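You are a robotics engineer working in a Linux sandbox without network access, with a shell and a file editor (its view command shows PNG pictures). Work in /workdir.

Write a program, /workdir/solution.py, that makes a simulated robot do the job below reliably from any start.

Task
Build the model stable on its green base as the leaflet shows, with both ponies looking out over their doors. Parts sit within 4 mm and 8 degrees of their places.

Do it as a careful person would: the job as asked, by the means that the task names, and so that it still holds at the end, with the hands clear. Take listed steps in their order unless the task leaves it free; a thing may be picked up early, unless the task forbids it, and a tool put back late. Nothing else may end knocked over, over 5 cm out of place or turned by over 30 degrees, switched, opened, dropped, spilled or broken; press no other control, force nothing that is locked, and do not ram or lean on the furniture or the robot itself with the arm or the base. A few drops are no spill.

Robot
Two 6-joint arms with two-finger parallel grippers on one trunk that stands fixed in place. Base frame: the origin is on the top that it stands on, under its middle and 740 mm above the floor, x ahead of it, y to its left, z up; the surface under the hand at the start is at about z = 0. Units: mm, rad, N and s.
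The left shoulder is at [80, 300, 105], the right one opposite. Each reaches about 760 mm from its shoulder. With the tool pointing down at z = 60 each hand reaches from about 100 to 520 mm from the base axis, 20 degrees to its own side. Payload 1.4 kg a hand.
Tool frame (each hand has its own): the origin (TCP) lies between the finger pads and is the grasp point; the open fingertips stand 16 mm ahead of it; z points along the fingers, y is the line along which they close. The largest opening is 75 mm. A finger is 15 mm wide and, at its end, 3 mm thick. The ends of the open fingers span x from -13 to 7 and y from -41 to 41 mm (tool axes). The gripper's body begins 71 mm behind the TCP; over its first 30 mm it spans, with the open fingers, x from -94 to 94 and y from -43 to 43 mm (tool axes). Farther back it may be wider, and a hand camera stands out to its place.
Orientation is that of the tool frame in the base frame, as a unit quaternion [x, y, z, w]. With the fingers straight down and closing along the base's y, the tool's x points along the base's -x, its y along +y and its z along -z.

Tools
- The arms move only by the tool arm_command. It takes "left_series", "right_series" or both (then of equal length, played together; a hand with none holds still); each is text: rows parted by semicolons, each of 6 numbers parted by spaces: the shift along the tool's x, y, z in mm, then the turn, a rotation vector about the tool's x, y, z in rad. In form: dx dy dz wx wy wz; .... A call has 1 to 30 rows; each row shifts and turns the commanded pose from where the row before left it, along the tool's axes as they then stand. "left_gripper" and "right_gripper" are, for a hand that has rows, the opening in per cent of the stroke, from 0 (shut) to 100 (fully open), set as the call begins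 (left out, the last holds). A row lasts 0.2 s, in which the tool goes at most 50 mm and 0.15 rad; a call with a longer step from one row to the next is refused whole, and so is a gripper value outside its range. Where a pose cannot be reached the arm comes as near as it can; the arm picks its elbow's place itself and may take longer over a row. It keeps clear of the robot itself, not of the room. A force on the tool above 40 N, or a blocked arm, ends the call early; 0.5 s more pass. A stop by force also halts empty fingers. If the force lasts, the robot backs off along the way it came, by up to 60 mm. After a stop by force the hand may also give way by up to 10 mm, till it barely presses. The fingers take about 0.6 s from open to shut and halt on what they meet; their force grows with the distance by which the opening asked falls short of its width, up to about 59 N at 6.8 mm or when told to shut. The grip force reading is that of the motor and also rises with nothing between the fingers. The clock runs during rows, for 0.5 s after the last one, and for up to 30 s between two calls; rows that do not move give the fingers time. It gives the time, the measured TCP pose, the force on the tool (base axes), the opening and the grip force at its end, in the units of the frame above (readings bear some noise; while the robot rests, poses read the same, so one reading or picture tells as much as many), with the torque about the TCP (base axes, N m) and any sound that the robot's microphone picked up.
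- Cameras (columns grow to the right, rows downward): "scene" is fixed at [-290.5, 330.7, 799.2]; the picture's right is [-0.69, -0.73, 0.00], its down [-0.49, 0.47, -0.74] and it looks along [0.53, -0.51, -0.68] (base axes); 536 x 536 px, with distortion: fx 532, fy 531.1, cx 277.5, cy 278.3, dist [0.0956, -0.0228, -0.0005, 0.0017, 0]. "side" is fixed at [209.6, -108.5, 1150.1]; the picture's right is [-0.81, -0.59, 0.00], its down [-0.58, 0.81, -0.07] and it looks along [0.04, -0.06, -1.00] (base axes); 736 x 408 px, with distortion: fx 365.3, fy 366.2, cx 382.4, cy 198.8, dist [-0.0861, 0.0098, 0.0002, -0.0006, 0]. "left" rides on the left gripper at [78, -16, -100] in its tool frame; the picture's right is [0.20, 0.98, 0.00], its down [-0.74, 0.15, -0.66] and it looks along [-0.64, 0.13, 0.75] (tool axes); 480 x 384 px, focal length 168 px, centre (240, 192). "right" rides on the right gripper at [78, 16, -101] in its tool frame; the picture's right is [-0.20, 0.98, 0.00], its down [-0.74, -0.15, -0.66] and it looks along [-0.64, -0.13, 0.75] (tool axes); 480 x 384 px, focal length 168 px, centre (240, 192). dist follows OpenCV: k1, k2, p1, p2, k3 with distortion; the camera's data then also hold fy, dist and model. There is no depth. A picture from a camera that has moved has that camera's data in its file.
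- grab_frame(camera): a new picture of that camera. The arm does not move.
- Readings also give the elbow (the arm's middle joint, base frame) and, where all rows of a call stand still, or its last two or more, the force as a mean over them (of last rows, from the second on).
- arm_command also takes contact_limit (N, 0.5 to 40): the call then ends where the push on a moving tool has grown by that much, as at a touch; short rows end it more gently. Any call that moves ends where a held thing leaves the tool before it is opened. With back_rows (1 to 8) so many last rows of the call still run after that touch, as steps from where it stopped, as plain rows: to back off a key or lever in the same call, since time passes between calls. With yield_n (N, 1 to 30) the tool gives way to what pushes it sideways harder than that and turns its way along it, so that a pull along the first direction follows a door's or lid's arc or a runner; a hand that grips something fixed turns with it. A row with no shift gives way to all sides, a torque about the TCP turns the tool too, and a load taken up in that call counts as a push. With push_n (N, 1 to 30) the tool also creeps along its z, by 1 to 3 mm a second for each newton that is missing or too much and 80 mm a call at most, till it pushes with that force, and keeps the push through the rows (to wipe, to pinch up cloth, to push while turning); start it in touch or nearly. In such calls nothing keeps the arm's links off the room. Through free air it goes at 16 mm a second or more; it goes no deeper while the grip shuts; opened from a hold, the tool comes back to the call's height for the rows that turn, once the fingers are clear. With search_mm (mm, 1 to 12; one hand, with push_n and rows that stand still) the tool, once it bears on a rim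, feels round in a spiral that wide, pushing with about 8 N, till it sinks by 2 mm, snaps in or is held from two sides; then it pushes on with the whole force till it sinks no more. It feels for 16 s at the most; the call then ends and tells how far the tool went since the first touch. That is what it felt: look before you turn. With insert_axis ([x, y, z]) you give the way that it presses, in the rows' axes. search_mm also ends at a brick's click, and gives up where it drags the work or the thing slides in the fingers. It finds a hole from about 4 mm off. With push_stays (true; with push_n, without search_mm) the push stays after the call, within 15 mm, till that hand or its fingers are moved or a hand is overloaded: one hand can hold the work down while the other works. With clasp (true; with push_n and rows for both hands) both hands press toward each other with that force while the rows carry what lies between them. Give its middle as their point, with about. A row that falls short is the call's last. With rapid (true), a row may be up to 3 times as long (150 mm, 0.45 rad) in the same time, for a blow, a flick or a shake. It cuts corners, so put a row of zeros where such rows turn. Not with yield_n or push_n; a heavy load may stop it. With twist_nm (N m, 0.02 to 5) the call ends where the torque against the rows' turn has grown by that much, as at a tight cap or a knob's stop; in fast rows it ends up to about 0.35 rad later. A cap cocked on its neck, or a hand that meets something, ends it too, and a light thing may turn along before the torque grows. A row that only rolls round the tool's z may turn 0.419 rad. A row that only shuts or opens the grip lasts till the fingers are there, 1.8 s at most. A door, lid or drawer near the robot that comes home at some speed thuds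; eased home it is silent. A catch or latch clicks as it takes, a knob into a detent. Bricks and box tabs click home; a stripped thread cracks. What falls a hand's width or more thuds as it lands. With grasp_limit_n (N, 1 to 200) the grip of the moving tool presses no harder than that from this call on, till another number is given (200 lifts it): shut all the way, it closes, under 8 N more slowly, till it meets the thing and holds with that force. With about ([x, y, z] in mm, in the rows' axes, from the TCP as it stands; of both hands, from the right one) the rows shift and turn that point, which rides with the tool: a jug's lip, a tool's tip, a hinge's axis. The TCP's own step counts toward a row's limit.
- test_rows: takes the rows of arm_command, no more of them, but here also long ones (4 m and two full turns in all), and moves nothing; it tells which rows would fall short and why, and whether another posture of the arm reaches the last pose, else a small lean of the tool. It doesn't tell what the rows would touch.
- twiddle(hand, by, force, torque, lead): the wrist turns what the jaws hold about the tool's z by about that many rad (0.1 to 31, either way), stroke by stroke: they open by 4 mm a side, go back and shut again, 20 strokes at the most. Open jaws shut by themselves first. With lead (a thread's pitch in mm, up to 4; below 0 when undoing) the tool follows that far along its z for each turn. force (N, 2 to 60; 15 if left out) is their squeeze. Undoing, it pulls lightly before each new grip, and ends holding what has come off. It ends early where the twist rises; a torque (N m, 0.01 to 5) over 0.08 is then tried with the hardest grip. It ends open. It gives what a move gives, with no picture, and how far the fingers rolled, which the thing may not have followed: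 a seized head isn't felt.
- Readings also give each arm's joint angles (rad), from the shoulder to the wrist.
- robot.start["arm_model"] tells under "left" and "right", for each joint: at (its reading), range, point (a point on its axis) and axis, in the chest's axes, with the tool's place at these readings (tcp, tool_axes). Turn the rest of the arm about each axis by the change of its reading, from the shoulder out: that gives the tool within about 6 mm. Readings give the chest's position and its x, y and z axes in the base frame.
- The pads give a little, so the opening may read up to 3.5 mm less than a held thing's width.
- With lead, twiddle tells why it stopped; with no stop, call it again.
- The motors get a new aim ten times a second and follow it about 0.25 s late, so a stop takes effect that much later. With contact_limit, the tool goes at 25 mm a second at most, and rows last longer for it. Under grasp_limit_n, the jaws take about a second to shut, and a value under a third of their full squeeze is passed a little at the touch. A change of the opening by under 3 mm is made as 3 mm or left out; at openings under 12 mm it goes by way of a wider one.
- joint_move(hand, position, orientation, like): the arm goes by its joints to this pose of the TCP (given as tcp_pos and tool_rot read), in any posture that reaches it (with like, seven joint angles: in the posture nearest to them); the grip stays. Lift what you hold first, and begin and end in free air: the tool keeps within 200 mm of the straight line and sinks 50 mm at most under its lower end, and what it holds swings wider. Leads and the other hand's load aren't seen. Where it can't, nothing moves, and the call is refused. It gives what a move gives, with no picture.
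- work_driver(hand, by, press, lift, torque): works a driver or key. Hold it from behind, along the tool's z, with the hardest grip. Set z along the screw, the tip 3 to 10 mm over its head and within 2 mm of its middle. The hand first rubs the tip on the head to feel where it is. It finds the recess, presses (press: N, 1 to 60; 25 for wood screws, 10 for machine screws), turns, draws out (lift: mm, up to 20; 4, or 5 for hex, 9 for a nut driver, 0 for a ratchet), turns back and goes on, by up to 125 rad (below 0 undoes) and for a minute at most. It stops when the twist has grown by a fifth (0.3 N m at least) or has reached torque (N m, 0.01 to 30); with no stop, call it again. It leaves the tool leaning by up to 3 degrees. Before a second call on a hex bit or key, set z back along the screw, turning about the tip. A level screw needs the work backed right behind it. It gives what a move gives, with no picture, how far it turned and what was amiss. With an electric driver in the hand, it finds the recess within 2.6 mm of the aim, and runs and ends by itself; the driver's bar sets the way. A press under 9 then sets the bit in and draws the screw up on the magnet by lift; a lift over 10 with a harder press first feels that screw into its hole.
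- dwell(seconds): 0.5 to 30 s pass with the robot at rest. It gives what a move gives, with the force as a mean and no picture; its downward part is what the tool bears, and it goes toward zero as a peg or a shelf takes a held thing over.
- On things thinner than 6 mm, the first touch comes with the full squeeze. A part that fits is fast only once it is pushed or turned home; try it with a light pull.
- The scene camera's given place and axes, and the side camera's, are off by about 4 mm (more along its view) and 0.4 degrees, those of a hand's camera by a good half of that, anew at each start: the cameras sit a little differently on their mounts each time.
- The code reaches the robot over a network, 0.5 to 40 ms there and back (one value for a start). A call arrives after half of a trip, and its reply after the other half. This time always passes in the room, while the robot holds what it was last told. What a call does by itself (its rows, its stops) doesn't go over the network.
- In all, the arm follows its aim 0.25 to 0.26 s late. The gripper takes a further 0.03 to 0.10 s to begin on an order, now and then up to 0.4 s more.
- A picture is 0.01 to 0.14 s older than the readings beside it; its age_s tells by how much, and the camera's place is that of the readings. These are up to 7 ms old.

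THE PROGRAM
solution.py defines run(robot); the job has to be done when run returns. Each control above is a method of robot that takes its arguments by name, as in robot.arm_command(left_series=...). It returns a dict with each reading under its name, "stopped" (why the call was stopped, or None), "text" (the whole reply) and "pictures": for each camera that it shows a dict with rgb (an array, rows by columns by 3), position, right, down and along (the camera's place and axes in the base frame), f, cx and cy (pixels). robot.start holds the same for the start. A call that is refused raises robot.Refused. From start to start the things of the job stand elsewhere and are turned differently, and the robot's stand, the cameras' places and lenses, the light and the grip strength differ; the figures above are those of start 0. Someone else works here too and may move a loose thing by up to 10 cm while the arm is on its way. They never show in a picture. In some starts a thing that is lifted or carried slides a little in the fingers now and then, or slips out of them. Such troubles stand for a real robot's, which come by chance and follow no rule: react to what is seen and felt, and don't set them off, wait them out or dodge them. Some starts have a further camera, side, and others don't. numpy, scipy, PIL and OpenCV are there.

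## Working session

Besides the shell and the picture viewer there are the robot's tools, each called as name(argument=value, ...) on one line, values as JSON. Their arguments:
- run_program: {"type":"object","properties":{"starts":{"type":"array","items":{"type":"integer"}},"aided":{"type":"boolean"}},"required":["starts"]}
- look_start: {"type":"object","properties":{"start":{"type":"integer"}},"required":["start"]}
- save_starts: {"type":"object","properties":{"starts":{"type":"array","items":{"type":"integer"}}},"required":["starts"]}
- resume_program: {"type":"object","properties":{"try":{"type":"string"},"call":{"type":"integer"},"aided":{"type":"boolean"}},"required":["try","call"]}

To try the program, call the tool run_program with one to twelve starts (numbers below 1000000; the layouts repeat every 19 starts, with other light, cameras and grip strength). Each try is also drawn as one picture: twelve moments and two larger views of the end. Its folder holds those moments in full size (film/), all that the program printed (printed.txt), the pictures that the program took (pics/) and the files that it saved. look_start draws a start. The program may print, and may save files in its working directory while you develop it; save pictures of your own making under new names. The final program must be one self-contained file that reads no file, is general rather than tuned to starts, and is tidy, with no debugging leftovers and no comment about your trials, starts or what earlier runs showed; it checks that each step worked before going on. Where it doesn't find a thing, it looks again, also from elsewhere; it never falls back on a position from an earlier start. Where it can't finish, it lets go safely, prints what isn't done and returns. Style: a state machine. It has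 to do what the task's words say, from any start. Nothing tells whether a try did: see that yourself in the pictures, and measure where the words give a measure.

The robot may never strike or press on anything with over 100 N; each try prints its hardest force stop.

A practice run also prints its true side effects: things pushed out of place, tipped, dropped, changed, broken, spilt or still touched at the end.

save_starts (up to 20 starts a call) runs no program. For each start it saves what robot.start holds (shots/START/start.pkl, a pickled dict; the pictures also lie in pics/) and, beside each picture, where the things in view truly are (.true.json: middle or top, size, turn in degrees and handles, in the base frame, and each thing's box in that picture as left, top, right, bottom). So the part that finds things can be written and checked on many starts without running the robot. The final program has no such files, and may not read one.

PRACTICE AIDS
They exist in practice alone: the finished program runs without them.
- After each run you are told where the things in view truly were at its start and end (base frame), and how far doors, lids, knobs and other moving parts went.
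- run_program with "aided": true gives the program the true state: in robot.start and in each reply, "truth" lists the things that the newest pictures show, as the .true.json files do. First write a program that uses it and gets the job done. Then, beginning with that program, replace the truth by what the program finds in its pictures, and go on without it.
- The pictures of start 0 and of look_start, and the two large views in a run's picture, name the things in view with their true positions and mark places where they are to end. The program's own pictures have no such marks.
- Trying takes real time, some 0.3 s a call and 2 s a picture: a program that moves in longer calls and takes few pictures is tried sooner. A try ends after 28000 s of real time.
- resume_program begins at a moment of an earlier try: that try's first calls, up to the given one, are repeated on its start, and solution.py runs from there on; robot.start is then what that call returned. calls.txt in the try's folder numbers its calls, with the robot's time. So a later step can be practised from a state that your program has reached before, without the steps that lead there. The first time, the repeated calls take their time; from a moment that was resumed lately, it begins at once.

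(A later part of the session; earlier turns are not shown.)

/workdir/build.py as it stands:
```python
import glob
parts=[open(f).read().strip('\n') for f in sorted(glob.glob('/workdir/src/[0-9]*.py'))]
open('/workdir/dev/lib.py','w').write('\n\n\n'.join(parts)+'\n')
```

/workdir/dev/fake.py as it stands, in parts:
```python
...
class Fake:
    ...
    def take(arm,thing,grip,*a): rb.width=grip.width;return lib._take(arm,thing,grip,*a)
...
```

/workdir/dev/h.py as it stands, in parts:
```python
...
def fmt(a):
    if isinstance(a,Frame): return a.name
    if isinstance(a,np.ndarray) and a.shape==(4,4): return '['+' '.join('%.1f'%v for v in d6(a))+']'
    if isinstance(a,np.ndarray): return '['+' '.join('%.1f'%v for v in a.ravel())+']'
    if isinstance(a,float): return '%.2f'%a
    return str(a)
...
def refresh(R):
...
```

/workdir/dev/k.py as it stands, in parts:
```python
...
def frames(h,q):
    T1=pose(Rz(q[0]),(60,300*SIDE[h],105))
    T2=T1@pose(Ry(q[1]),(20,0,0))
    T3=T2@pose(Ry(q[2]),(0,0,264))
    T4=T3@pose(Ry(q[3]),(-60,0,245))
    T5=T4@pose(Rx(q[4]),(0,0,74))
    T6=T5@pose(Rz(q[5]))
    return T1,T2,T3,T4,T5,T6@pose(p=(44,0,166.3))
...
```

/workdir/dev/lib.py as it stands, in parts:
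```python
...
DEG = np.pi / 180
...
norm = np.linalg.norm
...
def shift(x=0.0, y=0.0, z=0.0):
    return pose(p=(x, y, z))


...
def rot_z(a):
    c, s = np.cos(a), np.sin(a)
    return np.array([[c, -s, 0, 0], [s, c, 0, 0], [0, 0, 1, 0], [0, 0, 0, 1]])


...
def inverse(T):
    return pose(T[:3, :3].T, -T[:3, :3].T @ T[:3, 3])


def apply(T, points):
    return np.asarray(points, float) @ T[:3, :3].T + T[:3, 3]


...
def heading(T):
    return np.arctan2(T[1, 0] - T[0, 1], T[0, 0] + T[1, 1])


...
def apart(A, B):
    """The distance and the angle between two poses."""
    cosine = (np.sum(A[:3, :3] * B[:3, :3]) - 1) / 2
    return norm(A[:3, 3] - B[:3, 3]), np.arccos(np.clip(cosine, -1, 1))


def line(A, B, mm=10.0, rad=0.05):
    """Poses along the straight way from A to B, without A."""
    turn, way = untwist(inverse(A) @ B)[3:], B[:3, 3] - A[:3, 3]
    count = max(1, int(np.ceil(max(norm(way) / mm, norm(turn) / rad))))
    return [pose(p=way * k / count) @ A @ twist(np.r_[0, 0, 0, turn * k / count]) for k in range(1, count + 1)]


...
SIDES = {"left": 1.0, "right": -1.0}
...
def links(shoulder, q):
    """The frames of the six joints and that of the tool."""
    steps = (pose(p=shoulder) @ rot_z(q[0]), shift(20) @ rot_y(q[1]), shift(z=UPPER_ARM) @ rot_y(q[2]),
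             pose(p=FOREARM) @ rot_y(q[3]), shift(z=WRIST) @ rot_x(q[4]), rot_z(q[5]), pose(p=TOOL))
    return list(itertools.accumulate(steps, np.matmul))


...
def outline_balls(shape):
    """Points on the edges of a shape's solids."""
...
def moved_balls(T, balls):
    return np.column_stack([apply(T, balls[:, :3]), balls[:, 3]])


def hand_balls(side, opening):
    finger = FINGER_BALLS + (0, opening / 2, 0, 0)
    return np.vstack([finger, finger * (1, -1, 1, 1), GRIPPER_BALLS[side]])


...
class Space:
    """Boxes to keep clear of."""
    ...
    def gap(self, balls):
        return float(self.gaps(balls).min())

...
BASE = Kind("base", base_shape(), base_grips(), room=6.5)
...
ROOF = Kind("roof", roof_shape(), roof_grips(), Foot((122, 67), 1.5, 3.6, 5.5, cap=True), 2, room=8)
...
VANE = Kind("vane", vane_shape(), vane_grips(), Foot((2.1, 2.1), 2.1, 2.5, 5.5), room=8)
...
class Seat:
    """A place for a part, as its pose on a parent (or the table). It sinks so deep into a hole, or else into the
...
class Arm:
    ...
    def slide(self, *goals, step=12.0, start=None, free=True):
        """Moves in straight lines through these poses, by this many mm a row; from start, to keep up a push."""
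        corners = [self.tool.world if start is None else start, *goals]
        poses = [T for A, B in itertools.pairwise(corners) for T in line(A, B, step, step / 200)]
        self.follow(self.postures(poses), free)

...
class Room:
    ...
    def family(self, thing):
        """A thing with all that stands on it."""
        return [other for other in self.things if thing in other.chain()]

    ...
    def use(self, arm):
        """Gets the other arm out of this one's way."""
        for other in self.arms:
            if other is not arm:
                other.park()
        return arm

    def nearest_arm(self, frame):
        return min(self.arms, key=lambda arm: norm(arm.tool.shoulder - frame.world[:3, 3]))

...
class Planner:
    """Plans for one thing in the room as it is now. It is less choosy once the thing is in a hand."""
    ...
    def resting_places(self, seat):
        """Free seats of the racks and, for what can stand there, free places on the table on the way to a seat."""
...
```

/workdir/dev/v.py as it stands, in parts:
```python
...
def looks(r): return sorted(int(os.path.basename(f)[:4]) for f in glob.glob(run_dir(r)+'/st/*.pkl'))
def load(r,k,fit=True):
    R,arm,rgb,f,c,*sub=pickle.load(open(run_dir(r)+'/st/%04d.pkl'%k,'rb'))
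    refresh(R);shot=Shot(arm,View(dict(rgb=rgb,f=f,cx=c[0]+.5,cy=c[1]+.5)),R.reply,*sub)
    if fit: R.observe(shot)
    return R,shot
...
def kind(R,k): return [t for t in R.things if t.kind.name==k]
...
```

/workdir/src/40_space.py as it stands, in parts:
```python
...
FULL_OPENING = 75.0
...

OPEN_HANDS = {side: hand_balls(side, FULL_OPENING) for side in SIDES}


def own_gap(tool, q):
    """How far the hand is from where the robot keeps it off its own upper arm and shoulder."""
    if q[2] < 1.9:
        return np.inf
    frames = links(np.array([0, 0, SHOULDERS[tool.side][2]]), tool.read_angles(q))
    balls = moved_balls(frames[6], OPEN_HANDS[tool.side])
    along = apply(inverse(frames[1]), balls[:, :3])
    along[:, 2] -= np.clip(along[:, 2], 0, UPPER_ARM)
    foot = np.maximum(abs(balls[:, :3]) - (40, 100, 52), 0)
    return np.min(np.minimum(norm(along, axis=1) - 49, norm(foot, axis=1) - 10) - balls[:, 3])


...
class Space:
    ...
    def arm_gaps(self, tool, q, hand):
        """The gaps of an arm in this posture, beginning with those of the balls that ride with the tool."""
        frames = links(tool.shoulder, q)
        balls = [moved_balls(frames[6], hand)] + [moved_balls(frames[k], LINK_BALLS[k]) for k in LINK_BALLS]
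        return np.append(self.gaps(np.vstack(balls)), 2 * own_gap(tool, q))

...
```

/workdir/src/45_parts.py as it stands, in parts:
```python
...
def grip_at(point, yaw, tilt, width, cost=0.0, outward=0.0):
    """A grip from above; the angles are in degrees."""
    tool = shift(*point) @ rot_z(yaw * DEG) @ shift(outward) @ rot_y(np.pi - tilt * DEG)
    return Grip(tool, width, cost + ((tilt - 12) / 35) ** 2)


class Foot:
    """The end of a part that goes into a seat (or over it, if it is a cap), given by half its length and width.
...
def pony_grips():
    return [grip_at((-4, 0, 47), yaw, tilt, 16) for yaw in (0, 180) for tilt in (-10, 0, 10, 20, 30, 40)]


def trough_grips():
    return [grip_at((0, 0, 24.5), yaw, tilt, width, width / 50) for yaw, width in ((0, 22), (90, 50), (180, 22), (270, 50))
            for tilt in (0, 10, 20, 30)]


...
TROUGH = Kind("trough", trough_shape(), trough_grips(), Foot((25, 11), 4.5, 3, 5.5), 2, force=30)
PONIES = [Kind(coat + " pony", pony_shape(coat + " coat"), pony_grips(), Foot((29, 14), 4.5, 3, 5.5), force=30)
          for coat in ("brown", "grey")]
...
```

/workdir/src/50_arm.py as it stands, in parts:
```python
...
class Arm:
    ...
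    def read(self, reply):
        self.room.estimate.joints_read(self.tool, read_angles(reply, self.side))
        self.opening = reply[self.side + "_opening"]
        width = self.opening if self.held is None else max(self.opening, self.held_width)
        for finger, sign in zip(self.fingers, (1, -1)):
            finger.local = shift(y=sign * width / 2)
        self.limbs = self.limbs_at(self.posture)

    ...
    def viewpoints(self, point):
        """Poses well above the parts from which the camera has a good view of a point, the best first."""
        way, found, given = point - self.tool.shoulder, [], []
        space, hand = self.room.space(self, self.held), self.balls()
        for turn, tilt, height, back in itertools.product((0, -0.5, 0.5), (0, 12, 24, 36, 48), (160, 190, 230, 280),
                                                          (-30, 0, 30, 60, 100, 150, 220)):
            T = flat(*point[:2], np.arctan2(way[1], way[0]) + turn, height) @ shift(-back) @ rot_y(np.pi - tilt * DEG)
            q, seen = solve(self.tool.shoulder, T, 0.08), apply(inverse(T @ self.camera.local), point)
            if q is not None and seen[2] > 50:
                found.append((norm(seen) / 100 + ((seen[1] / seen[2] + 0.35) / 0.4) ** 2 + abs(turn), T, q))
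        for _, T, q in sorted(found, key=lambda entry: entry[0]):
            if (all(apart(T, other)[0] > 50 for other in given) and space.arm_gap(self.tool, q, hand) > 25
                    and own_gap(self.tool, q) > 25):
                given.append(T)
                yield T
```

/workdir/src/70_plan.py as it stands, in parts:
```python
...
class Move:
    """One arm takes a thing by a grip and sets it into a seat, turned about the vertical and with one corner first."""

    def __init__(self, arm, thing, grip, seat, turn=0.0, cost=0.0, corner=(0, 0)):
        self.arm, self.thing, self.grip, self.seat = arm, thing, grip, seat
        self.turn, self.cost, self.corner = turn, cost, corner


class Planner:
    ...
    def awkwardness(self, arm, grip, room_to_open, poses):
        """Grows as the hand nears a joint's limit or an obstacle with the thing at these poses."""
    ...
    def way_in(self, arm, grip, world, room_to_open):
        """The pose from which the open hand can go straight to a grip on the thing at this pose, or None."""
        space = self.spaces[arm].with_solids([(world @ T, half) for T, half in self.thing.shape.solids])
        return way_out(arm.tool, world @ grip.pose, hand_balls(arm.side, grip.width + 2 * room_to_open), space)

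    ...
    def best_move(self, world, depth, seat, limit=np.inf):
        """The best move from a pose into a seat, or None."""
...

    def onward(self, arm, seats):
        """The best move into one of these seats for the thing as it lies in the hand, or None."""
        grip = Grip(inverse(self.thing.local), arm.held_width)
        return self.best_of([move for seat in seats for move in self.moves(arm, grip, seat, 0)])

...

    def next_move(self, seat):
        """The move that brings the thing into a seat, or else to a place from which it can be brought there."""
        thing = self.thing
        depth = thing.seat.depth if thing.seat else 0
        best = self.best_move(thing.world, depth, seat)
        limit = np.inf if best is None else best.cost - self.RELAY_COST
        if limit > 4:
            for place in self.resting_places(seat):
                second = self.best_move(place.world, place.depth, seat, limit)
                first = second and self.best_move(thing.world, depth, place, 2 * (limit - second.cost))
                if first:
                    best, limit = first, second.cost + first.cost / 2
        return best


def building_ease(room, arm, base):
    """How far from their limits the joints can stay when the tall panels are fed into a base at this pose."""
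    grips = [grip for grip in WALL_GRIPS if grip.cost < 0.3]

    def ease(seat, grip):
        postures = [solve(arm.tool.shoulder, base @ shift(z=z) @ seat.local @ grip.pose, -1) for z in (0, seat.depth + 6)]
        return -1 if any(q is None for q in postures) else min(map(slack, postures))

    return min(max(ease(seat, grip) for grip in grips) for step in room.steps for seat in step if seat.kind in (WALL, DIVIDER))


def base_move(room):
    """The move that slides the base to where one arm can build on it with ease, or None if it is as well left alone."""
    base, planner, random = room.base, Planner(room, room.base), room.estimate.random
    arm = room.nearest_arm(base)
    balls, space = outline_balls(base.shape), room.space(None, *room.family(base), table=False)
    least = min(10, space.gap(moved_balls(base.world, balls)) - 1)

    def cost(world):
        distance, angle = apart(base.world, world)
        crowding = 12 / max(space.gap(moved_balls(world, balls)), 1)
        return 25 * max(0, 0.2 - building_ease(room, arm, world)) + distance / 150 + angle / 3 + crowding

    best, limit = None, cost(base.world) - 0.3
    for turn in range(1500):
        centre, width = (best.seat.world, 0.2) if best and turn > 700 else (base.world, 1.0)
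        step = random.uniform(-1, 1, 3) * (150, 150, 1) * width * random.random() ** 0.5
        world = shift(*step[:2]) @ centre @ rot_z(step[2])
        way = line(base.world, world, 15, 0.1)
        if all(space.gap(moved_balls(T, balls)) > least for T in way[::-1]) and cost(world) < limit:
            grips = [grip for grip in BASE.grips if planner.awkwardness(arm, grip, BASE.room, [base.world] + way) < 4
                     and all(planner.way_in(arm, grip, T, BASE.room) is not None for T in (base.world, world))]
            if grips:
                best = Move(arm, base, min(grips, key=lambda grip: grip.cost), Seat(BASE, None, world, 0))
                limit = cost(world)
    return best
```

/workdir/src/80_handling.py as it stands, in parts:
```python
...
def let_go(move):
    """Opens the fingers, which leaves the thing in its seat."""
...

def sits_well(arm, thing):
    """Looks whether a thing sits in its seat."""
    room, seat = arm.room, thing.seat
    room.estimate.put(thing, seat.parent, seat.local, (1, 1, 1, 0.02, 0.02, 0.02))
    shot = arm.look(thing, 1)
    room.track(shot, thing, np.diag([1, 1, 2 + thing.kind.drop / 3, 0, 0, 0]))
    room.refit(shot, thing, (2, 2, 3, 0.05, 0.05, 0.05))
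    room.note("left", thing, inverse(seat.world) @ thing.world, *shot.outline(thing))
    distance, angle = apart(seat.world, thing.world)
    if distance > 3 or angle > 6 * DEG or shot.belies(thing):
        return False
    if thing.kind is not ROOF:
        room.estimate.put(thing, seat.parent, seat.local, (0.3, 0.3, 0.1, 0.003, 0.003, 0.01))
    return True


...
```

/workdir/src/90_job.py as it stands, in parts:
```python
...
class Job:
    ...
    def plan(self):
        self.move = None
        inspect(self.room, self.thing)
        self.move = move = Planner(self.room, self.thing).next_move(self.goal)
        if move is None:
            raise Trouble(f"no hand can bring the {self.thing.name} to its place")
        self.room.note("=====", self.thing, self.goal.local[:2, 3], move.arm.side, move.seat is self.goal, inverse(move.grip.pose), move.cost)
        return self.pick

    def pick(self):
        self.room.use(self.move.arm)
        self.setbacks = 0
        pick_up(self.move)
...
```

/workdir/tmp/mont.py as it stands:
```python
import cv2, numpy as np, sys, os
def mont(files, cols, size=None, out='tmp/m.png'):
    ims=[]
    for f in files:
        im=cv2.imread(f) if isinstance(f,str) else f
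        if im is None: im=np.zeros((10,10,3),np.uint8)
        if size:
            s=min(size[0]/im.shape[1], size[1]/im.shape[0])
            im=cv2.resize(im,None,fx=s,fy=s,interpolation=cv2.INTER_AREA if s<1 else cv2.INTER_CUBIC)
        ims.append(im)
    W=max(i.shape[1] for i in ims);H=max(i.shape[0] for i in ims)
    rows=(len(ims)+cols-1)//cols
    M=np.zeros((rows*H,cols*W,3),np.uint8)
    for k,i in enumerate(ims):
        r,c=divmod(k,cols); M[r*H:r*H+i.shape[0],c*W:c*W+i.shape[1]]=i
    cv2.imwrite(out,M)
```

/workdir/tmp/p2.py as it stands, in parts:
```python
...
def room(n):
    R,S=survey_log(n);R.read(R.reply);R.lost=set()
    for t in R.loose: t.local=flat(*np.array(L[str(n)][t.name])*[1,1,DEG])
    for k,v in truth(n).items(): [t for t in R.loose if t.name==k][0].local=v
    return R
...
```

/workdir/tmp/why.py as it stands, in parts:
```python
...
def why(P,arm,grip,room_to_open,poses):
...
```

```bash
cd /workdir && grep -h "STOP" runs/02[16]_*/log.txt | cut -c1-260 | head; grep -l "itself" runs/026_*/log.txt; grep -E "=====|STOP" runs/021_start2/log.txt | head -5 | cut -c1-200; cat > tmp/t.py <<'E'
from v import *
def parts(side,q,op):
    H=hand_balls(side,op);fr=links(np.array([0,0,105.]),q);b=moved_balls(fr[6],H);al=apply(inverse(fr[1]),b[:,:3]);z=al[:,2].copy();al[:,2]-=np.clip(al[:,2],0,UPPER_ARM)
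    d1=norm(al,axis=1)-b[:,3];d2=norm(np.maximum(abs(b[:,:3])-(40,100,52),0),axis=1)-b[:,3];k=d1.argmin();return float(d1.min()),k,float(d2.min()),d2.argmin()
import re
for d in sorted(glob.glob('/workdir/runs/02[16]_*')):
    res=[]
    for k in looks(d)[:110]:
        R,arm=pickle.load(open(d+'/st/%04d.pkl'%k,'rb'))[:2]
        q=arm.tool.angles
        if q[2]>2.1:
            a=parts(arm.side,q,75);b=parts(arm.side,q,arm.opening)
            if a[0]<47 or a[2]<8: res.append((a[0],k,fmt(arm.opening),*map(fmt,a),'|',*map(fmt,b)))
    for r in sorted(res)[:3]: print(d[-12:],*r[1:])
E
./r tmp/t.py
```

```text
77 STOP None right hand out of reach, approached as far as the arm can: row 3 (row 3: the arm would meet the robot's body; short by 3.0 mm and 0.0 rad) right joints allow a turn about the tool's z of: [0.0, -1.92]
79 STOP None right hand out of reach, approached as far as the arm can: row 1 (row 1: the arm would meet the robot's body; short by 3.0 mm and 0.017 rad) right joints allow a turn about the tool's z of: [0.0, -1.92]
81 STOP None right hand out of reach, approached as far as the arm can: row 1 (row 1: the arm would meet the robot's body; short by 13.0 mm and 0.017 rad) right joints allow a turn about the tool's z of: [0.0, -1.92]
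87 STOP None right hand out of reach, approached as far as the arm can: row 1 (row 1: the arm would meet the robot's body; short by 3.0 mm and 0.017 rad) right joints allow a turn about the tool's z of: [0.0, -1.92]
74 STOP None right hand out of reach, approached as far as the arm can: row 10 (row 10: the arm would meet the robot's body; short by 5.0 mm and 0.017 rad) right joints allow a turn about the tool's z of: [0.0, -1.92]
76 STOP None right hand out of reach, approached as far as the arm can: row 1 (row 1: the arm would meet the robot's body; short by 7.0 mm and 0.017 rad) right joints allow a turn about the tool's z of: [0.0, -1.92]
78 STOP None right hand out of reach, approached as far as the arm can: row 1 (row 1: the arm would meet the robot's body; short by 9.0 mm and 0.017 rad) right joints allow a turn about the tool's z of: [0.0, -1.92]
80 STOP None right hand out of reach, approached as far as the arm can: row 1 (row 1: the arm would meet the robot's body; short by 11.0 mm and 0.035 rad) right joints allow a turn about the tool's z of: [0.0, -1.92]
82 STOP None right hand out of reach, approached as far as the arm can: row 1 (row 1: the arm would meet the robot's body; short by 12.0 mm and 0.035 rad) right joints allow a turn about the tool's z of: [0.0, -1.92]
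84 STOP None right hand out of reach, approached as far as the arm can: row 1 (row 1: the arm would meet the robot's body; short by 14.0 mm and 0.035 rad) right joints allow a turn about the tool's z of: [0.0, -1.92]
56 ===== trough [55.0 -72.0] right False [0.0 0.0 26.0 -0.0 -180.0 -0.0] 2.84
83 ===== trough [55.0 -72.0] left True [4.5 0.0 25.6 179.3 -0.0 -15.7] 2.59
119 ===== brown pony [-55.0 25.0] right False [12.1 -0.0 45.6 179.3 -0.0 -15.7] 1.20
145 ===== brown pony [-55.0 25.0] left True [19.8 -0.0 42.8 177.3 -0.0 -31.3] 1.70
179 ===== grey pony [55.0 25.0] left True [27.0 -0.0 38.7 173.9 -0.0 -46.6] 1.69
s/021_start2 69 21.10 38.70 63 20.25 51 | 55.47 68 35.74 51
s/021_start2 63 42.20 39.60 63 21.96 51 | 55.06 63 31.29 51
s/021_start2 65 42.20 40.28 63 19.65 54 | 54.24 68 28.93 54
026_start101 78 21.30 45.44 98 73.51 29 | 45.44 98 75.58 98
026_start101 80 21.30 45.44 98 73.51 29 | 45.44 98 75.58 98
026_start101 82 21.30 45.44 98 73.51 29 | 45.44 98 75.58 98
026_start104 219 21.30 41.78 98 75.76 17 | 41.78 98 95.72 20
026_start104 143 21.30 41.81 98 79.44 20 | 41.81 98 96.45 98
026_start104 145 21.30 41.81 98 79.44 20 | 41.81 98 96.45 98
026_start108 78 21.10 46.96 98 69.65 98 | 46.96 98 69.65 98
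026_start111 127 36.20 34.37 22 30.37 0 | 52.13 25 46.91 0
026_start111 129 36.20 34.37 22 30.37 0 | 52.13 25 46.91 0
026_start111 131 36.20 34.37 22 30.37 0 | 52.13 25 46.91 0
```

```bash
cd /workdir && python - <<'E'
import re
p='/workdir/src/40_space.py';s=open(p).read()
s=s.replace('''OPEN_HANDS = {side: hand_balls(side, FULL_OPENING) for side in SIDES}


def own_gap(tool, q):''','''def own_gap(tool, q, hand):''')
s=s.replace("moved_balls(frames[6], OPEN_HANDS[tool.side])","moved_balls(frames[6], hand)").replace("2 * own_gap(tool, q))","2 * own_gap(tool, q, hand))")
open(p,'w').write(s)
p='/workdir/src/50_arm.py';s=open(p).read()
s=s.replace("own_gap(self.tool, q) > 25","own_gap(self.tool, q, hand) > 25");open(p,'w').write(s)
p='/workdir/src/45_parts.py';s=open(p).read()
s=s.replace("for tilt in (-10, 0, 10, 20, 30, 40)]","for tilt in (-30, -20, -10, 0, 10, 20, 30, 40)]").replace("""            for tilt in (0, 10, 20, 30)]""","""            for tilt in (-20, -10, 0, 10, 20, 30)]""");open(p,'w').write(s)
E
python build.py; ./r tmp/why.py 0,2,18 | grep "right take"; cat > tmp/t.py <<'E'
from why import *
for n in (11,9):
    job=pickle.load(open('/workdir/tmp/fakejob%d.pkl'%n,'rb'));R=refresh(job.room);t=job.thing;P=Planner(R,t);g=job.goal;arm=R.arms[1]
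    for pl in P.resting_places(g)[::2]:
        print(round(heading(pl.world)/DEG),' '.join('%-9s'%why(P,arm,gr,8,[pl.world,shift(z=22)@pl.world]) for gr in t.kind.grips))
E
./r tmp/t.py
```

```text
right take ['own -13', 'own -13', 'own -13', 'own -13', 'own -12', 'own -12', 'own -12', 'j6 -0.07*', 'own -12', 'own -12', 'own -11', 'own -11', 'own -11', 'own -12', 'j6 -0.07*', 'j6 -0.30*']
right take ['fing -11', 'fing -13', 'own -13', 'own -5', 'OK', 'j6 -0.09*', 'j6 -0.30*', 'j6 -0.64*', 'j6 -0.79*', 'j6 -0.87*', 'j6 -0.92*', 'j6 -0.96*', 'OK', 'OK', 'OK', 'own 2', 'own 0', 'own 2', 'own -14', 'own -29', 'own -46', 'own -64', 'own -53*', 'own -50*']
right take ['fing -28*', 'j6 -0.36*', 'j6 -0.64*', 'j6 -0.78*', 'j6 -0.86*', 'j6 -0.92*', 'j6 -0.95*', 'j6 -0.99*', 'own -0', 'own -8', 'own -19', 'own -33', 'own -48', 'own -62', 'own -51*', 'own -49*']
-1 j4 -0.03  OK        OK        OK        OK        OK        OK        j6 -0.53  j6 -0.57  j6 -0.62  far       far       far       far      
29 j4 -0.11  OK        body30 -3 body30 -4 body30 3  body30 1  body30 0  j6 -1.06  j6 -1.06  far       far       far       far       far      
59 j4 -0.02  body30 -3 body30 -26 body30 -13 body27 -9 body30 -17 body30 -16 j6 -0.49  j6 -0.53  j6 -0.58  far       far       far       far      
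89 j4 -0.02  body30 -1 body30 -24 body30 -21 body30 -26 body30 -28 body30 -27 OK        j6 0.00   j4 -0.11  j4 -0.42  far       far       far      
119 OK        OK        OK        j4 0.01   j4 0.04   j4 -0.04  j4 -0.16  OK        OK        OK        OK        j4 0.00   j4 0.03   j4 -0.07 
149 j6 0.02   j6 -0.04  j4 -0.14  far       far       far       far       j4 -0.03  OK        OK        OK        OK        OK        OK       
179 j6 -0.53  j6 -0.57  j6 -0.62  far       far       far       far       j4 -0.03  OK        OK        OK        OK        OK        OK       
-151 j6 -1.06  j6 -1.06  far       far       far       far       far       j4 -0.11  OK        body30 -3 body30 -4 body30 3  body30 1  body30 0 
-121 j6 -0.49  j6 -0.53  j6 -0.58  far       far       far       far       j4 -0.02  body30 -3 body30 -26 body30 -13 body27 -9 body30 -17 body30 -16
-91 OK        j6 0.00   j4 -0.11  j4 -0.42  far       far       far       j4 -0.02  body30 -1 body30 -24 body30 -21 body30 -26 body30 -28 body30 -27
-61 OK        OK        OK        OK        j4 0.00   j4 0.03   j4 -0.07  OK        OK        OK        j4 0.01   j4 0.04   j4 -0.04  j4 -0.16 
-31 j4 -0.03  OK        OK        OK        OK        OK        OK        j6 0.02   j6 -0.04  j4 -0.14  far       far       far       far      
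24 far       body30 3  body30 -18 body30 -13 body27 -2 body30 -15 body30 -16 j6 -1.06  j6 -1.06  far       far       far       far       far      
54 j4 -0.12  body30 -8 body30 -21 body30 -22 body30 -19 body30 -19 body30 -19 j6 -0.53  j6 -0.57  far       far       far       far       far      
84 j4 -0.08  body30 -5 body30 -24 body28 -14 body27 -10 body30 -15 body30 -14 j6 0.02   j6 -0.04  j4 -0.17  far       far       far       far      
114 OK        OK        body30 3  body30 4  j4 -0.03  j4 0.00   j4 -0.10  OK        OK        j4 0.03   j4 -0.02  j4 0.02   j4 -0.07  j4 -0.19 
144 OK        j6 0.00   j4 -0.15  far       far       far       far       j4 -0.06  OK        OK        OK        OK        OK        OK       
174 j6 -0.49  j6 -0.53  far       far       far       far       far       j4 -0.10  OK        OK        OK        OK        OK        OK       
-156 j6 -1.06  j6 -1.06  far       far       far       far       far       far       body30 3  body30 -18 body30 -13 body27 -2 body30 -15 body30 -16
-126 j6 -0.53  j6 -0.57  far       far       far       far       far       j4 -0.12  body30 -8 body30 -21 body30 -22 body30 -19 body30 -19 body30 -19
-96 j6 0.02   j6 -0.04  j4 -0.17  far       far       far       far       j4 -0.08  body30 -5 body30 -24 body28 -14 body27 -10 body30 -15 body30 -14
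-66 OK        OK        j4 0.03   j4 -0.02  j4 0.02   j4 -0.07  j4 -0.19  OK        OK        body30 3  body30 4  j4 -0.03  j4 0.00   j4 -0.10 
-36 j4 -0.06  OK        OK        OK        OK        OK        OK        OK        j6 0.00   j4 -0.15  far       far       far       far      
-6 j4 -0.10  OK        OK        OK        OK        OK        OK        j6 -0.49  j6 -0.53  far       far       far       far       far      
```

```bash
cd /workdir && cat > tmp/t.py <<'E'
from why import *
import matplotlib;matplotlib.use('Agg');import matplotlib.pyplot as plt
E
python -c "import matplotlib" 2>&1; cat > tmp/t.py <<'E'
from why import *
hits,free=pickle.load(open('/workdir/tmp/selfhit.pkl','rb'))
def parts(side,q):
    H=hand_balls(side,75);fr=links(np.array([0,0,105.]),q);b=moved_balls(fr[6],H);al=apply(inverse(fr[1]),b[:,:3]);al[:,2]-=np.clip(al[:,2],0,UPPER_ARM)
    d1=norm(al,axis=1)-b[:,3];d2=norm(np.maximum(abs(b[:,:3])-(40,100,52),0),axis=1)-b[:,3];k=d2.argmin();return float(d1.min()),float(d2.min()),k,b[k]*(1,-SIDES[side],1,1)
for s,q,q0 in hits:
    p=parts(s,q)
    if p[0]>52 and p[1]<25: print('H',s[0],*map(fmt,p))
L=[(parts(s,q),s) for s,q in free]
for p,s in sorted(L,key=lambda x:x[0][1])[:12]: print('F',s[0],*map(fmt,p))
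job=pickle.load(open('/workdir/tmp/fakejob0.pkl','rb'));R=refresh(job.room);t=job.thing
print(apply(shift(-60,300)@t.world,[(0,0,0),(-29,14,0),(29,14,0),(-29,-14,0),(29,-14,0),(47,0,62)]))
E
./r tmp/t.py
```

```text
Traceback (most recent call last):
  File "<string>", line 1, in <module>
    import matplotlib
ModuleNotFoundError: No module named 'matplotlib'
H r 56.36 3.31 40 [45.8 74.0 50.8 2.5]
H r 67.16 2.98 36 [2.2 -100.6 56.5 1.6]
H l 71.53 -1.19 36 [37.9 95.1 52.4 1.6]
H l 53.74 -2.04 3 [27.9 -97.3 50.8 2.0]
H r 62.25 11.43 34 [53.0 61.2 47.9 1.6]
H r 60.55 3.59 2 [34.6 95.3 57.2 1.6]
H r 61.55 4.63 2 [19.9 86.5 58.2 1.6]
F r 33.88 -1.62 34 [39.0 -99.5 49.9 1.6]
F r 30.70 -1.62 34 [34.5 -96.2 47.8 1.6]
F l 55.83 -1.47 0 [32.1 -100.1 48.1 1.6]
F r 46.13 0.10 0 [37.1 101.7 50.3 1.6]
F l 72.65 0.97 36 [41.5 99.2 54.1 1.6]
F l 58.04 1.30 0 [36.9 -102.9 50.8 1.6]
F r 37.82 2.30 3 [43.2 94.3 54.9 2.0]
F r 45.59 2.49 0 [44.1 73.5 9.8 1.6]
F r 47.64 2.84 0 [39.5 104.1 53.8 1.6]
F r 37.08 2.98 34 [43.7 -102.7 51.9 1.6]
F r 46.88 3.25 34 [44.2 -89.0 54.4 1.6]
F r 28.19 3.56 1 [40.6 99.0 57.1 1.6]
[[  55.  -105.2    0. ]
 [  86.4  -98.3    0. ]
 [  40.8 -134.1    0. ]
 [  69.2  -76.3    0. ]
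 [  23.5 -112.1    0. ]
 [  18.  -134.2   62. ]]
```

look_start(start=0)

```text
time: 0.0
left_tcp_pos: [398.4, 294.7, 125.4]
left_tool_rot: [-0.002, 1.0, -0.006, -0.003]
left_wrist_force: [1.1, 0.6, 0.3]
left_ft_torque: [0.0, 0.02, -0.01]
left_opening: 75.0
left_gripper_force: 0.0
left_joint angles: [0.009, 0.44, 0.0, 1.286, 1.421, 1.559, 0.012]
left_elbow: [191.9, 299.0, 344.0]
right_tcp_pos: [397.0, -295.0, 123.8]
right_tool_rot: [-0.001, 1.0, 0.006, -0.008]
right_wrist_force: [-0.8, 0.0, 0.0]
right_ft_torque: [0.01, -0.02, -0.01]
right_opening: 75.0
right_gripper_force: 0.0
right_joint angles: [0.009, 0.445, 0.0, 1.288, 1.426, 1.559, 0.007]
right_elbow: [193.9, -299.0, 342.8]
chest position: [-0.1, -0.1, 105.0]
chest axes: [[1.0, 0.0, 0.0], [0.0, 1.0, 0.0], [0.0, 0.0, 1.0]]
pictures: runs/028_start0/pics/000_scene.png, runs/028_start0/pics/000_right.png, runs/028_start0/pics/000_left.png, runs/028_start0/pics/000_side.png
```

```bash
cd /workdir; python - <<'E'
import cv2
a=cv2.imread('/workdir/runs/028_start0/pics/000_side.png');b=cv2.imread('/workdir/runs/028_start0/pics/000_scene.png')
print(a.shape,b.shape)
import pickle
s=pickle.load(open('/workdir/shots/0/start.pkl','rb'))['pictures']
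a=s['side']['rgb'][...,::-1];b=s['scene']['rgb'][...,::-1]
import numpy as np
A=cv2.resize(a[60:260,380:620],None,fx=3,fy=3,interpolation=cv2.INTER_CUBIC);B=cv2.resize(b[180:380,230:430],None,fx=3,fy=3,interpolation=cv2.INTER_CUBIC)
cv2.imwrite('/workdir/tmp/m.png',np.hstack([A,B]))
E
```

```text
(408, 736, 3) (536, 536, 3)
```

View /workdir/tmp/m.png

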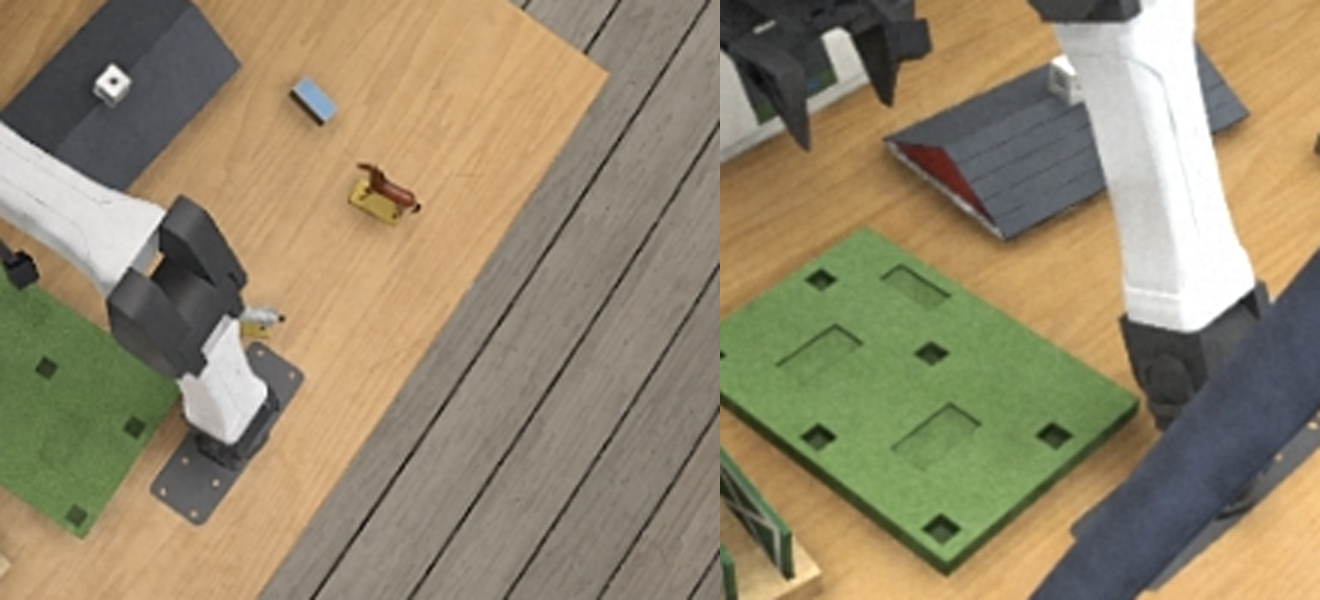

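```bash
cd /workdir && python - <<'E'
p='/workdir/src/40_space.py';s=open(p).read()
s=s.replace("- (40, 100, 52), 0)","- (38, 100, 54), 0)").replace("norm(foot, axis=1) - 10)","norm(foot, axis=1) - 5)");open(p,'w').write(s)
p='/workdir/src/45_parts.py';s=open(p).read()
s=s.replace("""    return [grip_at((-4, 0, 47), yaw, tilt, 16) for yaw in (0, 180) for tilt in (-30, -20, -10, 0, 10, 20, 30, 40)]""",
"""    return [grip_at((x, 0, 47), yaw, tilt, 16, abs(x + 4) / 15) for x in (-4, -15, 8) for yaw in (0, 180)
            for tilt in range(-40, 51, 10)]""")
s=s.replace("""Foot((29, 14), 4.5, 3, 5.5), force=30)""","""Foot((29, 14), 4.5, 3, 5.5), room=8, force=30)""");open(p,'w').write(s)
E
python build.py; ./r tmp/why.py 0,18 | grep "take" | sed "s/'far\*', //g" | cut -c1-900
```

```text
left take ['far*']
right take ['own -9', 'own -8', 'own -8', 'own -8', 'own -8', 'own -8', 'own -8', 'own -8', 'j6 -0.07*', 'j6 -0.34*', 'own -7', 'own -6', 'own -4', 'own -3', 'own -2', 'own -3', 'own -5', 'j6 -0.07*', 'j6 -0.30*', 'j6 -0.51*', 'own -10', 'own -8', 'own -8', 'own -8', 'own -7', 'own -6', 'own -3', 'own -2', 'j6 -0.15*', 'j6 -0.40*', 'own 1', 'OK', 'OK', 'OK', 'OK', 'OK', 'OK', 'j6 0.02*', 'j6 -0.24*', 'j6 -0.47*', 'own -8', 'own -8', 'own -8', 'own -8', 'own -8', 'own -8', 'own -8', 'own -8', 'j6 0.04', 'j6 -0.26*', 'own -8', 'own -8', 'own -8', 'own -8', 'own -8', 'own -8', 'own -8', 'j6 -0.15*', 'j6 -0.37*', 'j6 -0.55*']
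left take ['fing -29', 'fing -15', 'fing -0', 'OK', 'j6 -0.31*', 'j6 -0.28*', 'j6 -0.28*', 'j6 -0.30*', 'j6 -0.34*', 'fing -20', 'fing -6', 'OK', 'OK', 'j6 -0.29*', 'j6 -0.26*', 'j6 -0.26*', 'j6 -0.28*', 'j6 -0.32*', 'fing -40', 'fing -26', 'fing -10', 'OK', 'j6 -0.33*', 'j6 -0.30*', 'j6 -0.30*', 'j6 -0.32*', 'j6 -0.35*', 'far*']
right take ['j4 0.01*', 'fing -29*', 'j6 -0.36*', 'j6 -0.64*', 'j6 -0.78*', 'j6 -0.86*', 'j6 -0.92*', 'j6 -0.95*', 'j6 -0.99*', 'j6 -1.01*', 'OK', 'own -0', 'own -8', 'own -19', 'own -33', 'own -48', 'own -62', 'own -51*', 'own -49*', 'own -50*', 'fing -21*', 'j6 -0.11*', 'j6 -0.52*', 'j6 -0.71*', 'j6 -0.82*', 'j6 -0.88*', 'j6 -0.93*', 'j6 -0.96*', 'j6 -0.99*', 'j6 -1.01*', 'OK', 'OK', 'own -0', 'own -11', 'own -24', 'own -41', 'own -59', 'own -57*', 'own -51*', 'own -48', 'j4 0.01*', 'j4 -0.02*', 'j6 -0.07*', 'j6 -0.54*', 'j6 -0.73*', 'j6 -0.84*', 'j6 -0.90*', 'j6 -0.95*', 'j6 -0.98*', 'j6 -1.01*', 'own -2', 'own -8', 'own -17', 'own -28', 'own -41', 'own -55', 'own -60', 'own -46*', 'own -44*', 'own -49*']
```

```bash
cd /workdir && python - <<'E'
p='/workdir/src/70_plan.py';s=open(p).read()
s=s.replace('''    """One arm takes a thing by a grip and sets it into a seat, turned about the vertical and with one corner first."""

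    def __init__(self, arm, thing, grip, seat, turn=0.0, cost=0.0, corner=(0, 0)):
        self.arm, self.thing, self.grip, self.seat = arm, thing, grip, seat
        self.turn, self.cost, self.corner = turn, cost, corner
''','''    """One arm takes a thing by a grip and sets it into a seat, turned about the vertical and with one corner first;
    or it drags it there."""

    def __init__(self, arm, thing, grip, seat, turn=0.0, cost=0.0, dragged=False):
        self.arm, self.thing, self.grip, self.seat = arm, thing, grip, seat
        self.turn, self.cost, self.corner, self.dragged = turn, cost, (0, 0), dragged
''')
s=s.replace('''    def onward(self, arm, seats):''','''    def best_drag(self, world, seat, limit=np.inf):
        """The best move from a pose into a seat that does not lift the thing, or None."""
        way, best = [world] + line(world, seat.world, 15, 0.15), None
        for arm, grip in itertools.product(self.room.arms, self.kind.grips):
            cost = grip.cost + self.awkwardness(arm, grip, self.kind.room, way[::-1])
            if cost < limit and all(self.way_in(arm, grip, T, self.kind.room) is not None for T in (world, seat.world)):
                best, limit = Move(arm, self.thing, grip, seat, cost=cost, dragged=True), cost
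        return best

    def onward(self, arm, seats):''')
s=s[:s.index('    def next_move')]+'''    def next_move(self, seat):
        """The move that brings the thing into a seat, or else to a place from which it can be brought there."""
        thing, swivels = self.thing, self.kind is VANE and self.thing.parent is self.room.post_rack
        depth = thing.seat.depth if thing.seat else 0
        best = self.best_move(thing.world, depth, seat)
        limit = np.inf if best is None else best.cost - self.RELAY_COST
        for place in self.resting_places(seat) if limit > 4 else []:
            second = self.best_move(place.world, place.depth, seat, limit)
            if second:
                spare = 2 * (limit - second.cost)
                first = self.best_drag(thing.world, place, spare) if swivels else self.best_move(thing.world, depth, place, spare)
                if first:
                    best, limit = first, second.cost + first.cost / 2
        return self.first_stroke(seat) if swivels and not best else best

    def first_stroke(self, seat):
        """The first of two strokes that turn the vane in its hole till it can be brought into a seat, or None."""
        places = self.resting_places(seat)
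        ends = [place for place in places if self.best_move(place.world, place.depth, seat)]
        strokes = [self.best_drag(self.thing.world, place) for place in places
                   if any(self.best_drag(place.world, end) for end in ends)]
        return min(filter(None, strokes), key=lambda move: move.cost, default=None)


'''+s[s.index('def building_ease'):]
s=s[:s.index('def base_move')]+'''def room_at_vane(room, arm, base):
    """How far the roof of a stable at this pose will be from the hand that takes the vane."""
    vane = next(thing for thing in room.things if thing.kind is VANE).world[:3, 3]
    toward = (arm.tool.shoulder - vane) * (1, 1, 0)
    balls = np.array([(*vane[:2], 130, 105), (*(vane + 120 * toward / norm(toward))[:2], 115, 40)])
    roof = next(step[0] for step in room.steps if step[0].kind is ROOF)
    return Space([(base @ roof.local @ T, half) for T, half in ROOF.shape.solids]).gap(balls)


def base_move(room):
    """The move that slides the base to where one arm can build on it with ease, or None if it is as well left alone."""
    base, planner, random = room.base, Planner(room, room.base), room.estimate.random
    arm = room.nearest_arm(base)
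    balls, space = outline_balls(base.shape), room.space(None, *room.family(base), table=False)
    least = min(10, space.gap(moved_balls(base.world, balls)) - 1)

    def cost(world):
        distance, angle = apart(base.world, world)
        crowding = 12 / max(space.gap(moved_balls(world, balls)), 1) + max(0, -room_at_vane(room, arm, world)) / 15
        return 25 * max(0, 0.2 - building_ease(room, arm, world)) + distance / 150 + angle / 3 + crowding

    best, limit = None, cost(base.world) - 0.3
    for turn in range(1500):
        centre, width = (best.seat.world, 0.2) if best and turn > 700 else (base.world, 1.0)
        step = random.uniform(-1, 1, 3) * (150, 150, 1) * width * random.random() ** 0.5
        world = shift(*step[:2]) @ centre @ rot_z(step[2])
        way = line(base.world, world, 15, 0.1)
        if all(space.gap(moved_balls(T, balls)) > least for T in way[::-1]) and cost(world) < limit:
            move = planner.best_drag(base.world, Seat(BASE, None, world, 0), 6)
            if move:
                best, limit = move, cost(world)
    return best
'''
open(p,'w').write(s)
p='/workdir/src/80_handling.py';s=open(p).read()
s=s.replace('''def sits_well(arm, thing):''','''def swivel(move):
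    """Turns the vane in its hole."""
    arm, vane = move.arm, move.thing
    hand = shift(z=2) @ inverse(take(arm, vane, move.grip))
    arm.slide(*(T @ hand for T in line(vane.world, move.seat.world, 15, 0.2)), free=False)
    let_go(move)


def sits_well(arm, thing):''')
open(p,'w').write(s)
p='/workdir/src/90_job.py';s=open(p).read()
s=s.replace('''        return self.pick

    def pick(self):
        self.room.use(self.move.arm)
''','''        self.room.use(move.arm)
        return self.turn if move.dragged else self.pick

    def turn(self):
        swivel(self.move)
        return self.check

    def pick(self):
''')
open(p,'w').write(s)
E
python build.py; (./r dev/fake.py 0,2,18,1,3,4,5,6,7 > tmp/fa.txt & ./r dev/fake.py 9,11,8,10,12,13,14,16,17 > tmp/fb.txt; wait); cat tmp/fa.txt tmp/fb.txt | cut -c1-250; for n in 0 1 2 3 4 5 6 7 8 9 10 11 12 13 14 16 17 18; do echo $n $(grep "=====" tmp/fake$n.txt | awk '{printf "%s%s:%s ", substr($3,1,2), ($0~/False/?"*":""), $NF}'); done
```

```text
0 placed 17 calls 433 pics 277 rows 3603 retries 0 21s 3 ['431 TROUBLE no hand can bring the vane to its place', '432 TROUBLE no hand can bring the vane to its place'] 433 TROUBLE no hand can bring the vane to its place
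The stable is built.
2 placed 18 calls 463 pics 301 rows 3429 retries 0 24s 0 [] 
The stable is built.
18 placed 18 calls 472 pics 302 rows 3662 retries 0 28s 0 [] 
The stable is built.
1 placed 18 calls 516 pics 326 rows 4163 retries 0 26s 0 [] 
The stable is built.
3 placed 18 calls 525 pics 337 rows 4099 retries 0 24s 0 [] 
The stable is built.
4 placed 18 calls 417 pics 273 rows 3250 retries 0 15s 0 [] 
The stable is built.
5 placed 18 calls 411 pics 273 rows 3081 retries 0 16s 0 [] 
The stable is built.
6 placed 18 calls 492 pics 308 rows 4051 retries 0 26s 0 [] 
The stable is built.
7 placed 18 calls 421 pics 275 rows 3351 retries 0 16s 0 [] 
The stable is built.
9 placed 18 calls 440 pics 278 rows 3584 retries 0 15s 3 ['385 TOUCH -1.34 20.11 (np.int64(26), 112)', '385 TOUCH -1.34 20.11 (np.int64(26), 112)'] 385 TOUCH -1.34 20.11 (np.int64(26), 112)
The stable is built.
11 placed 18 calls 515 pics 323 rows 4251 retries 0 26s 0 [] 
The stable is built.
8 placed 18 calls 440 pics 287 rows 3337 retries 0 20s 0 [] 
The stable is built.
10 placed 18 calls 476 pics 302 rows 3859 retries 0 23s 0 [] 
The stable is built.
12 placed 18 calls 465 pics 296 rows 3735 retries 0 20s 0 [] 
The stable is built.
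13 placed 18 calls 489 pics 310 rows 3992 retries 0 23s 0 [] 
The stable is built.
14 placed 18 calls 443 pics 287 rows 3348 retries 0 20s 0 [] 
The stable is built.
16 placed 18 calls 472 pics 292 rows 3822 retries 0 24s 1 ['109 TOUCH -0.10 38.48 (np.int64(37), 112)'] 
The stable is built.
17 placed 18 calls 467 pics 299 rows 3567 retries 0 26s 0 [] 
0 tr:3.56 gr:3.31 br:1.38 po:2.28 po:2.22 po:2.20 po:2.53 po:2.66 po*:2.95 po:2.04 di:3.15 wa:3.89 wa:3.56 wa:5.73 wa:3.95 do:4.55 do:4.51 ro:1.87
1 tr:3.36 br:1.91 gr:1.53 po:2.37 po:2.20 po:2.41 po:2.78 po:3.23 po*:2.37 po:1.70 di:3.17 wa:3.98 wa:3.85 wa*:2.29 wa:2.84 wa*:1.64 wa:2.19 do:4.14 do:4.45 ro:4.08 va*:0.79 va:3.06
2 tr*:3.46 tr:3.34 br*:1.33 br:1.82 gr:1.90 po:2.41 po:2.20 po:2.14 po:1.86 po:1.98 po:2.20 di:3.10 wa:3.89 wa:3.65 wa:3.56 wa:2.11 do:4.13 do:4.46 ro:2.04 va*:1.08 va:2.97
3 tr:3.91 br:1.71 gr:1.42 po:2.56 po:2.65 po:4.01 po:3.34 po*:3.55 po:1.77 po:4.74 di:4.55 wa*:2.17 wa:5.84 wa*:2.09 wa:4.37 wa:6.00 wa*:1.54 wa:4.30 do:5.23 do:5.08 ro:2.08 va*:0.61 va:3.04
4 tr:4.31 gr:1.95 br:1.60 po:2.79 po:2.32 po:2.38 po:2.07 po:1.95 po:1.87 di:3.25 wa:4.32 wa:3.40 wa:2.97 wa:2.83 do:5.49 do:5.02 ro:4.30 va:3.16
5 tr:3.66 gr:1.77 br:1.57 po:2.40 po:2.15 po:2.10 po:1.88 po:1.97 po:2.20 di:3.08 wa:3.85 wa:3.57 wa:3.51 wa:2.08 do:4.11 do:4.44 ro:4.28 va:3.19
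6 tr:3.58 br:3.81 gr:1.37 po:2.61 po:2.66 po:3.18 po:3.23 po:3.49 po*:3.09 po:1.76 di:3.13 wa:3.89 wa:3.69 wa:5.07 wa*:1.53 wa:2.25 do:4.11 do:4.43 ro:2.24 va*:0.87 va:2.92
7 tr:3.72 gr:2.96 br:1.76 po:2.79 po:2.49 po:2.51 po:2.12 po:2.45 po:2.52 di:3.39 wa:4.59 wa:5.20 wa:7.05 wa:6.56 do:4.80 do:4.39 ro:2.40 va:3.21
8 tr:3.59 gr:1.74 br:1.59 po:2.33 po:2.07 po:1.96 po:1.77 po:1.79 po:1.61 di:3.09 wa:3.85 wa:3.46 wa:3.44 wa:2.10 do*:2.34 do:4.04 do:4.65 ro:3.39 va:2.93
9 tr:3.90 br:4.47 gr:1.38 po:2.96 po:2.68 po:2.62 po:2.42 po:2.36 po:2.21 di:3.98 wa:6.80 wa:5.00 wa:3.05 wa:3.91 do:5.11 do:5.01 ro:2.44 va*:1.54 va:3.12
10 tr:3.66 br:1.70 gr:2.00 po:2.44 po:2.13 po:2.24 po:2.26 po:2.63 po:3.58 di:3.12 wa:3.88 wa:3.31 wa:3.07 wa*:1.54 wa:2.49 do:5.02 do:4.72 ro:2.79 va*:0.72 va:3.06
11 tr:3.60 br:1.83 gr:3.30 po:2.39 po:2.17 po:2.87 po:2.94 po:3.23 po*:3.29 po:1.90 di:3.11 wa:3.89 wa:3.40 wa*:2.25 wa:3.14 wa*:1.62 wa:2.54 do:4.45 do:4.60 ro:2.71 va*:1.21 va:3.17
12 tr:3.41 gr:1.87 br*:1.53 br:1.40 po:2.14 po:2.10 po:2.10 po:2.29 po:2.76 po*:2.93 po:2.78 di:3.12 wa:3.93 wa:3.32 wa:3.45 wa:7.15 do:4.07 do:4.39 ro:3.08 va:2.85
13 tr:3.92 br:3.97 gr:5.52 po:2.35 po:2.20 po:2.44 po:2.77 po:3.20 po*:2.89 po:1.83 di:3.10 wa:3.87 wa:3.61 wa:3.62 wa*:1.67 wa:2.17 do:4.08 do:4.40 ro:2.13 va*:1.70 va:2.93
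14 tr:3.34 br:1.90 gr:1.76 po:2.56 po:2.28 po:2.20 po:1.90 po:1.92 po:1.70 di:3.14 wa:4.06 wa:3.89 wa:3.64 wa:2.11 do:4.19 do:4.46 ro*:1.77 ro:2.09 va*:1.05 va:3.00
16 tr:3.70 br:1.69 gr:5.30 po:2.57 po:2.24 po:2.33 po:2.31 po:2.61 po:3.61 di:3.14 wa:3.93 wa:3.28 wa:3.13 wa*:1.61 wa:2.53 do:5.01 do:4.72 ro:2.05 va*:1.13 va:2.93
17 tr:4.65 br:3.37 gr*:1.38 gr:1.57 po:2.58 po:2.30 po:2.22 po:1.92 po:1.94 po:1.71 di:3.16 wa:4.01 wa:3.87 wa:3.61 wa:2.10 do*:2.27 do:4.15 do:4.70 ro:2.24 va*:1.01 va:2.89
18 tr:3.35 br:2.22 gr*:4.46 gr:1.49 po:2.45 po:2.15 po:2.04 po:1.85 po:1.83 po:1.68 di:3.11 wa:3.88 wa:3.55 wa:3.51 wa:2.10 do*:3.05 do:4.08 do:4.88 ro:4.49 va*:0.86 va:2.86
```

```bash
cd /workdir
./r tmp/why.py 0 | cut -c1-400; grep drag tmp/fake0.txt
```

```text
0 vane [ 457.5 -137.3    2.9] goal [ 255.4 -163.8   -5.2] base [ 253.1 -188.7   -5.2]
left take ['far*', 'far*', 'far*', 'far*', 'far*', 'j3 0.01*', 'body20 -27*', 'far*', 'far*', 'far*', 'far*', 'far*', 'far*', 'far*']
left set ['far', 'far', 'far', 'far', 'far', 'far', 'far', 'far', 'far', 'far', 'far', 'far', 'far', 'far']
right take ['body30 -2', 'body30 -18', 'body30 -20*', 'body28 -14*', 'body25 -14*', 'body24 -14*', 'body20 -27', 'j6 -0.71*', 'j6 -0.74*', 'j6 -0.78*', 'j6 -0.81*', 'far*', 'far*', 'far*']
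right set ['j4 -0.18', 'j4 -0.06', 'j4 -0.06', 'j4 0.03', 'OK', 'OK', 'OK', 'j6 -0.26', 'j6 -0.36', 'j4 -0.47', 'j4 -0.59', 'j4 -0.70', 'j4 -0.81', 'j4 -0.92']
28 drag base [-2.0 -1.1 0.0 0.0 0.0 -0.1]
```

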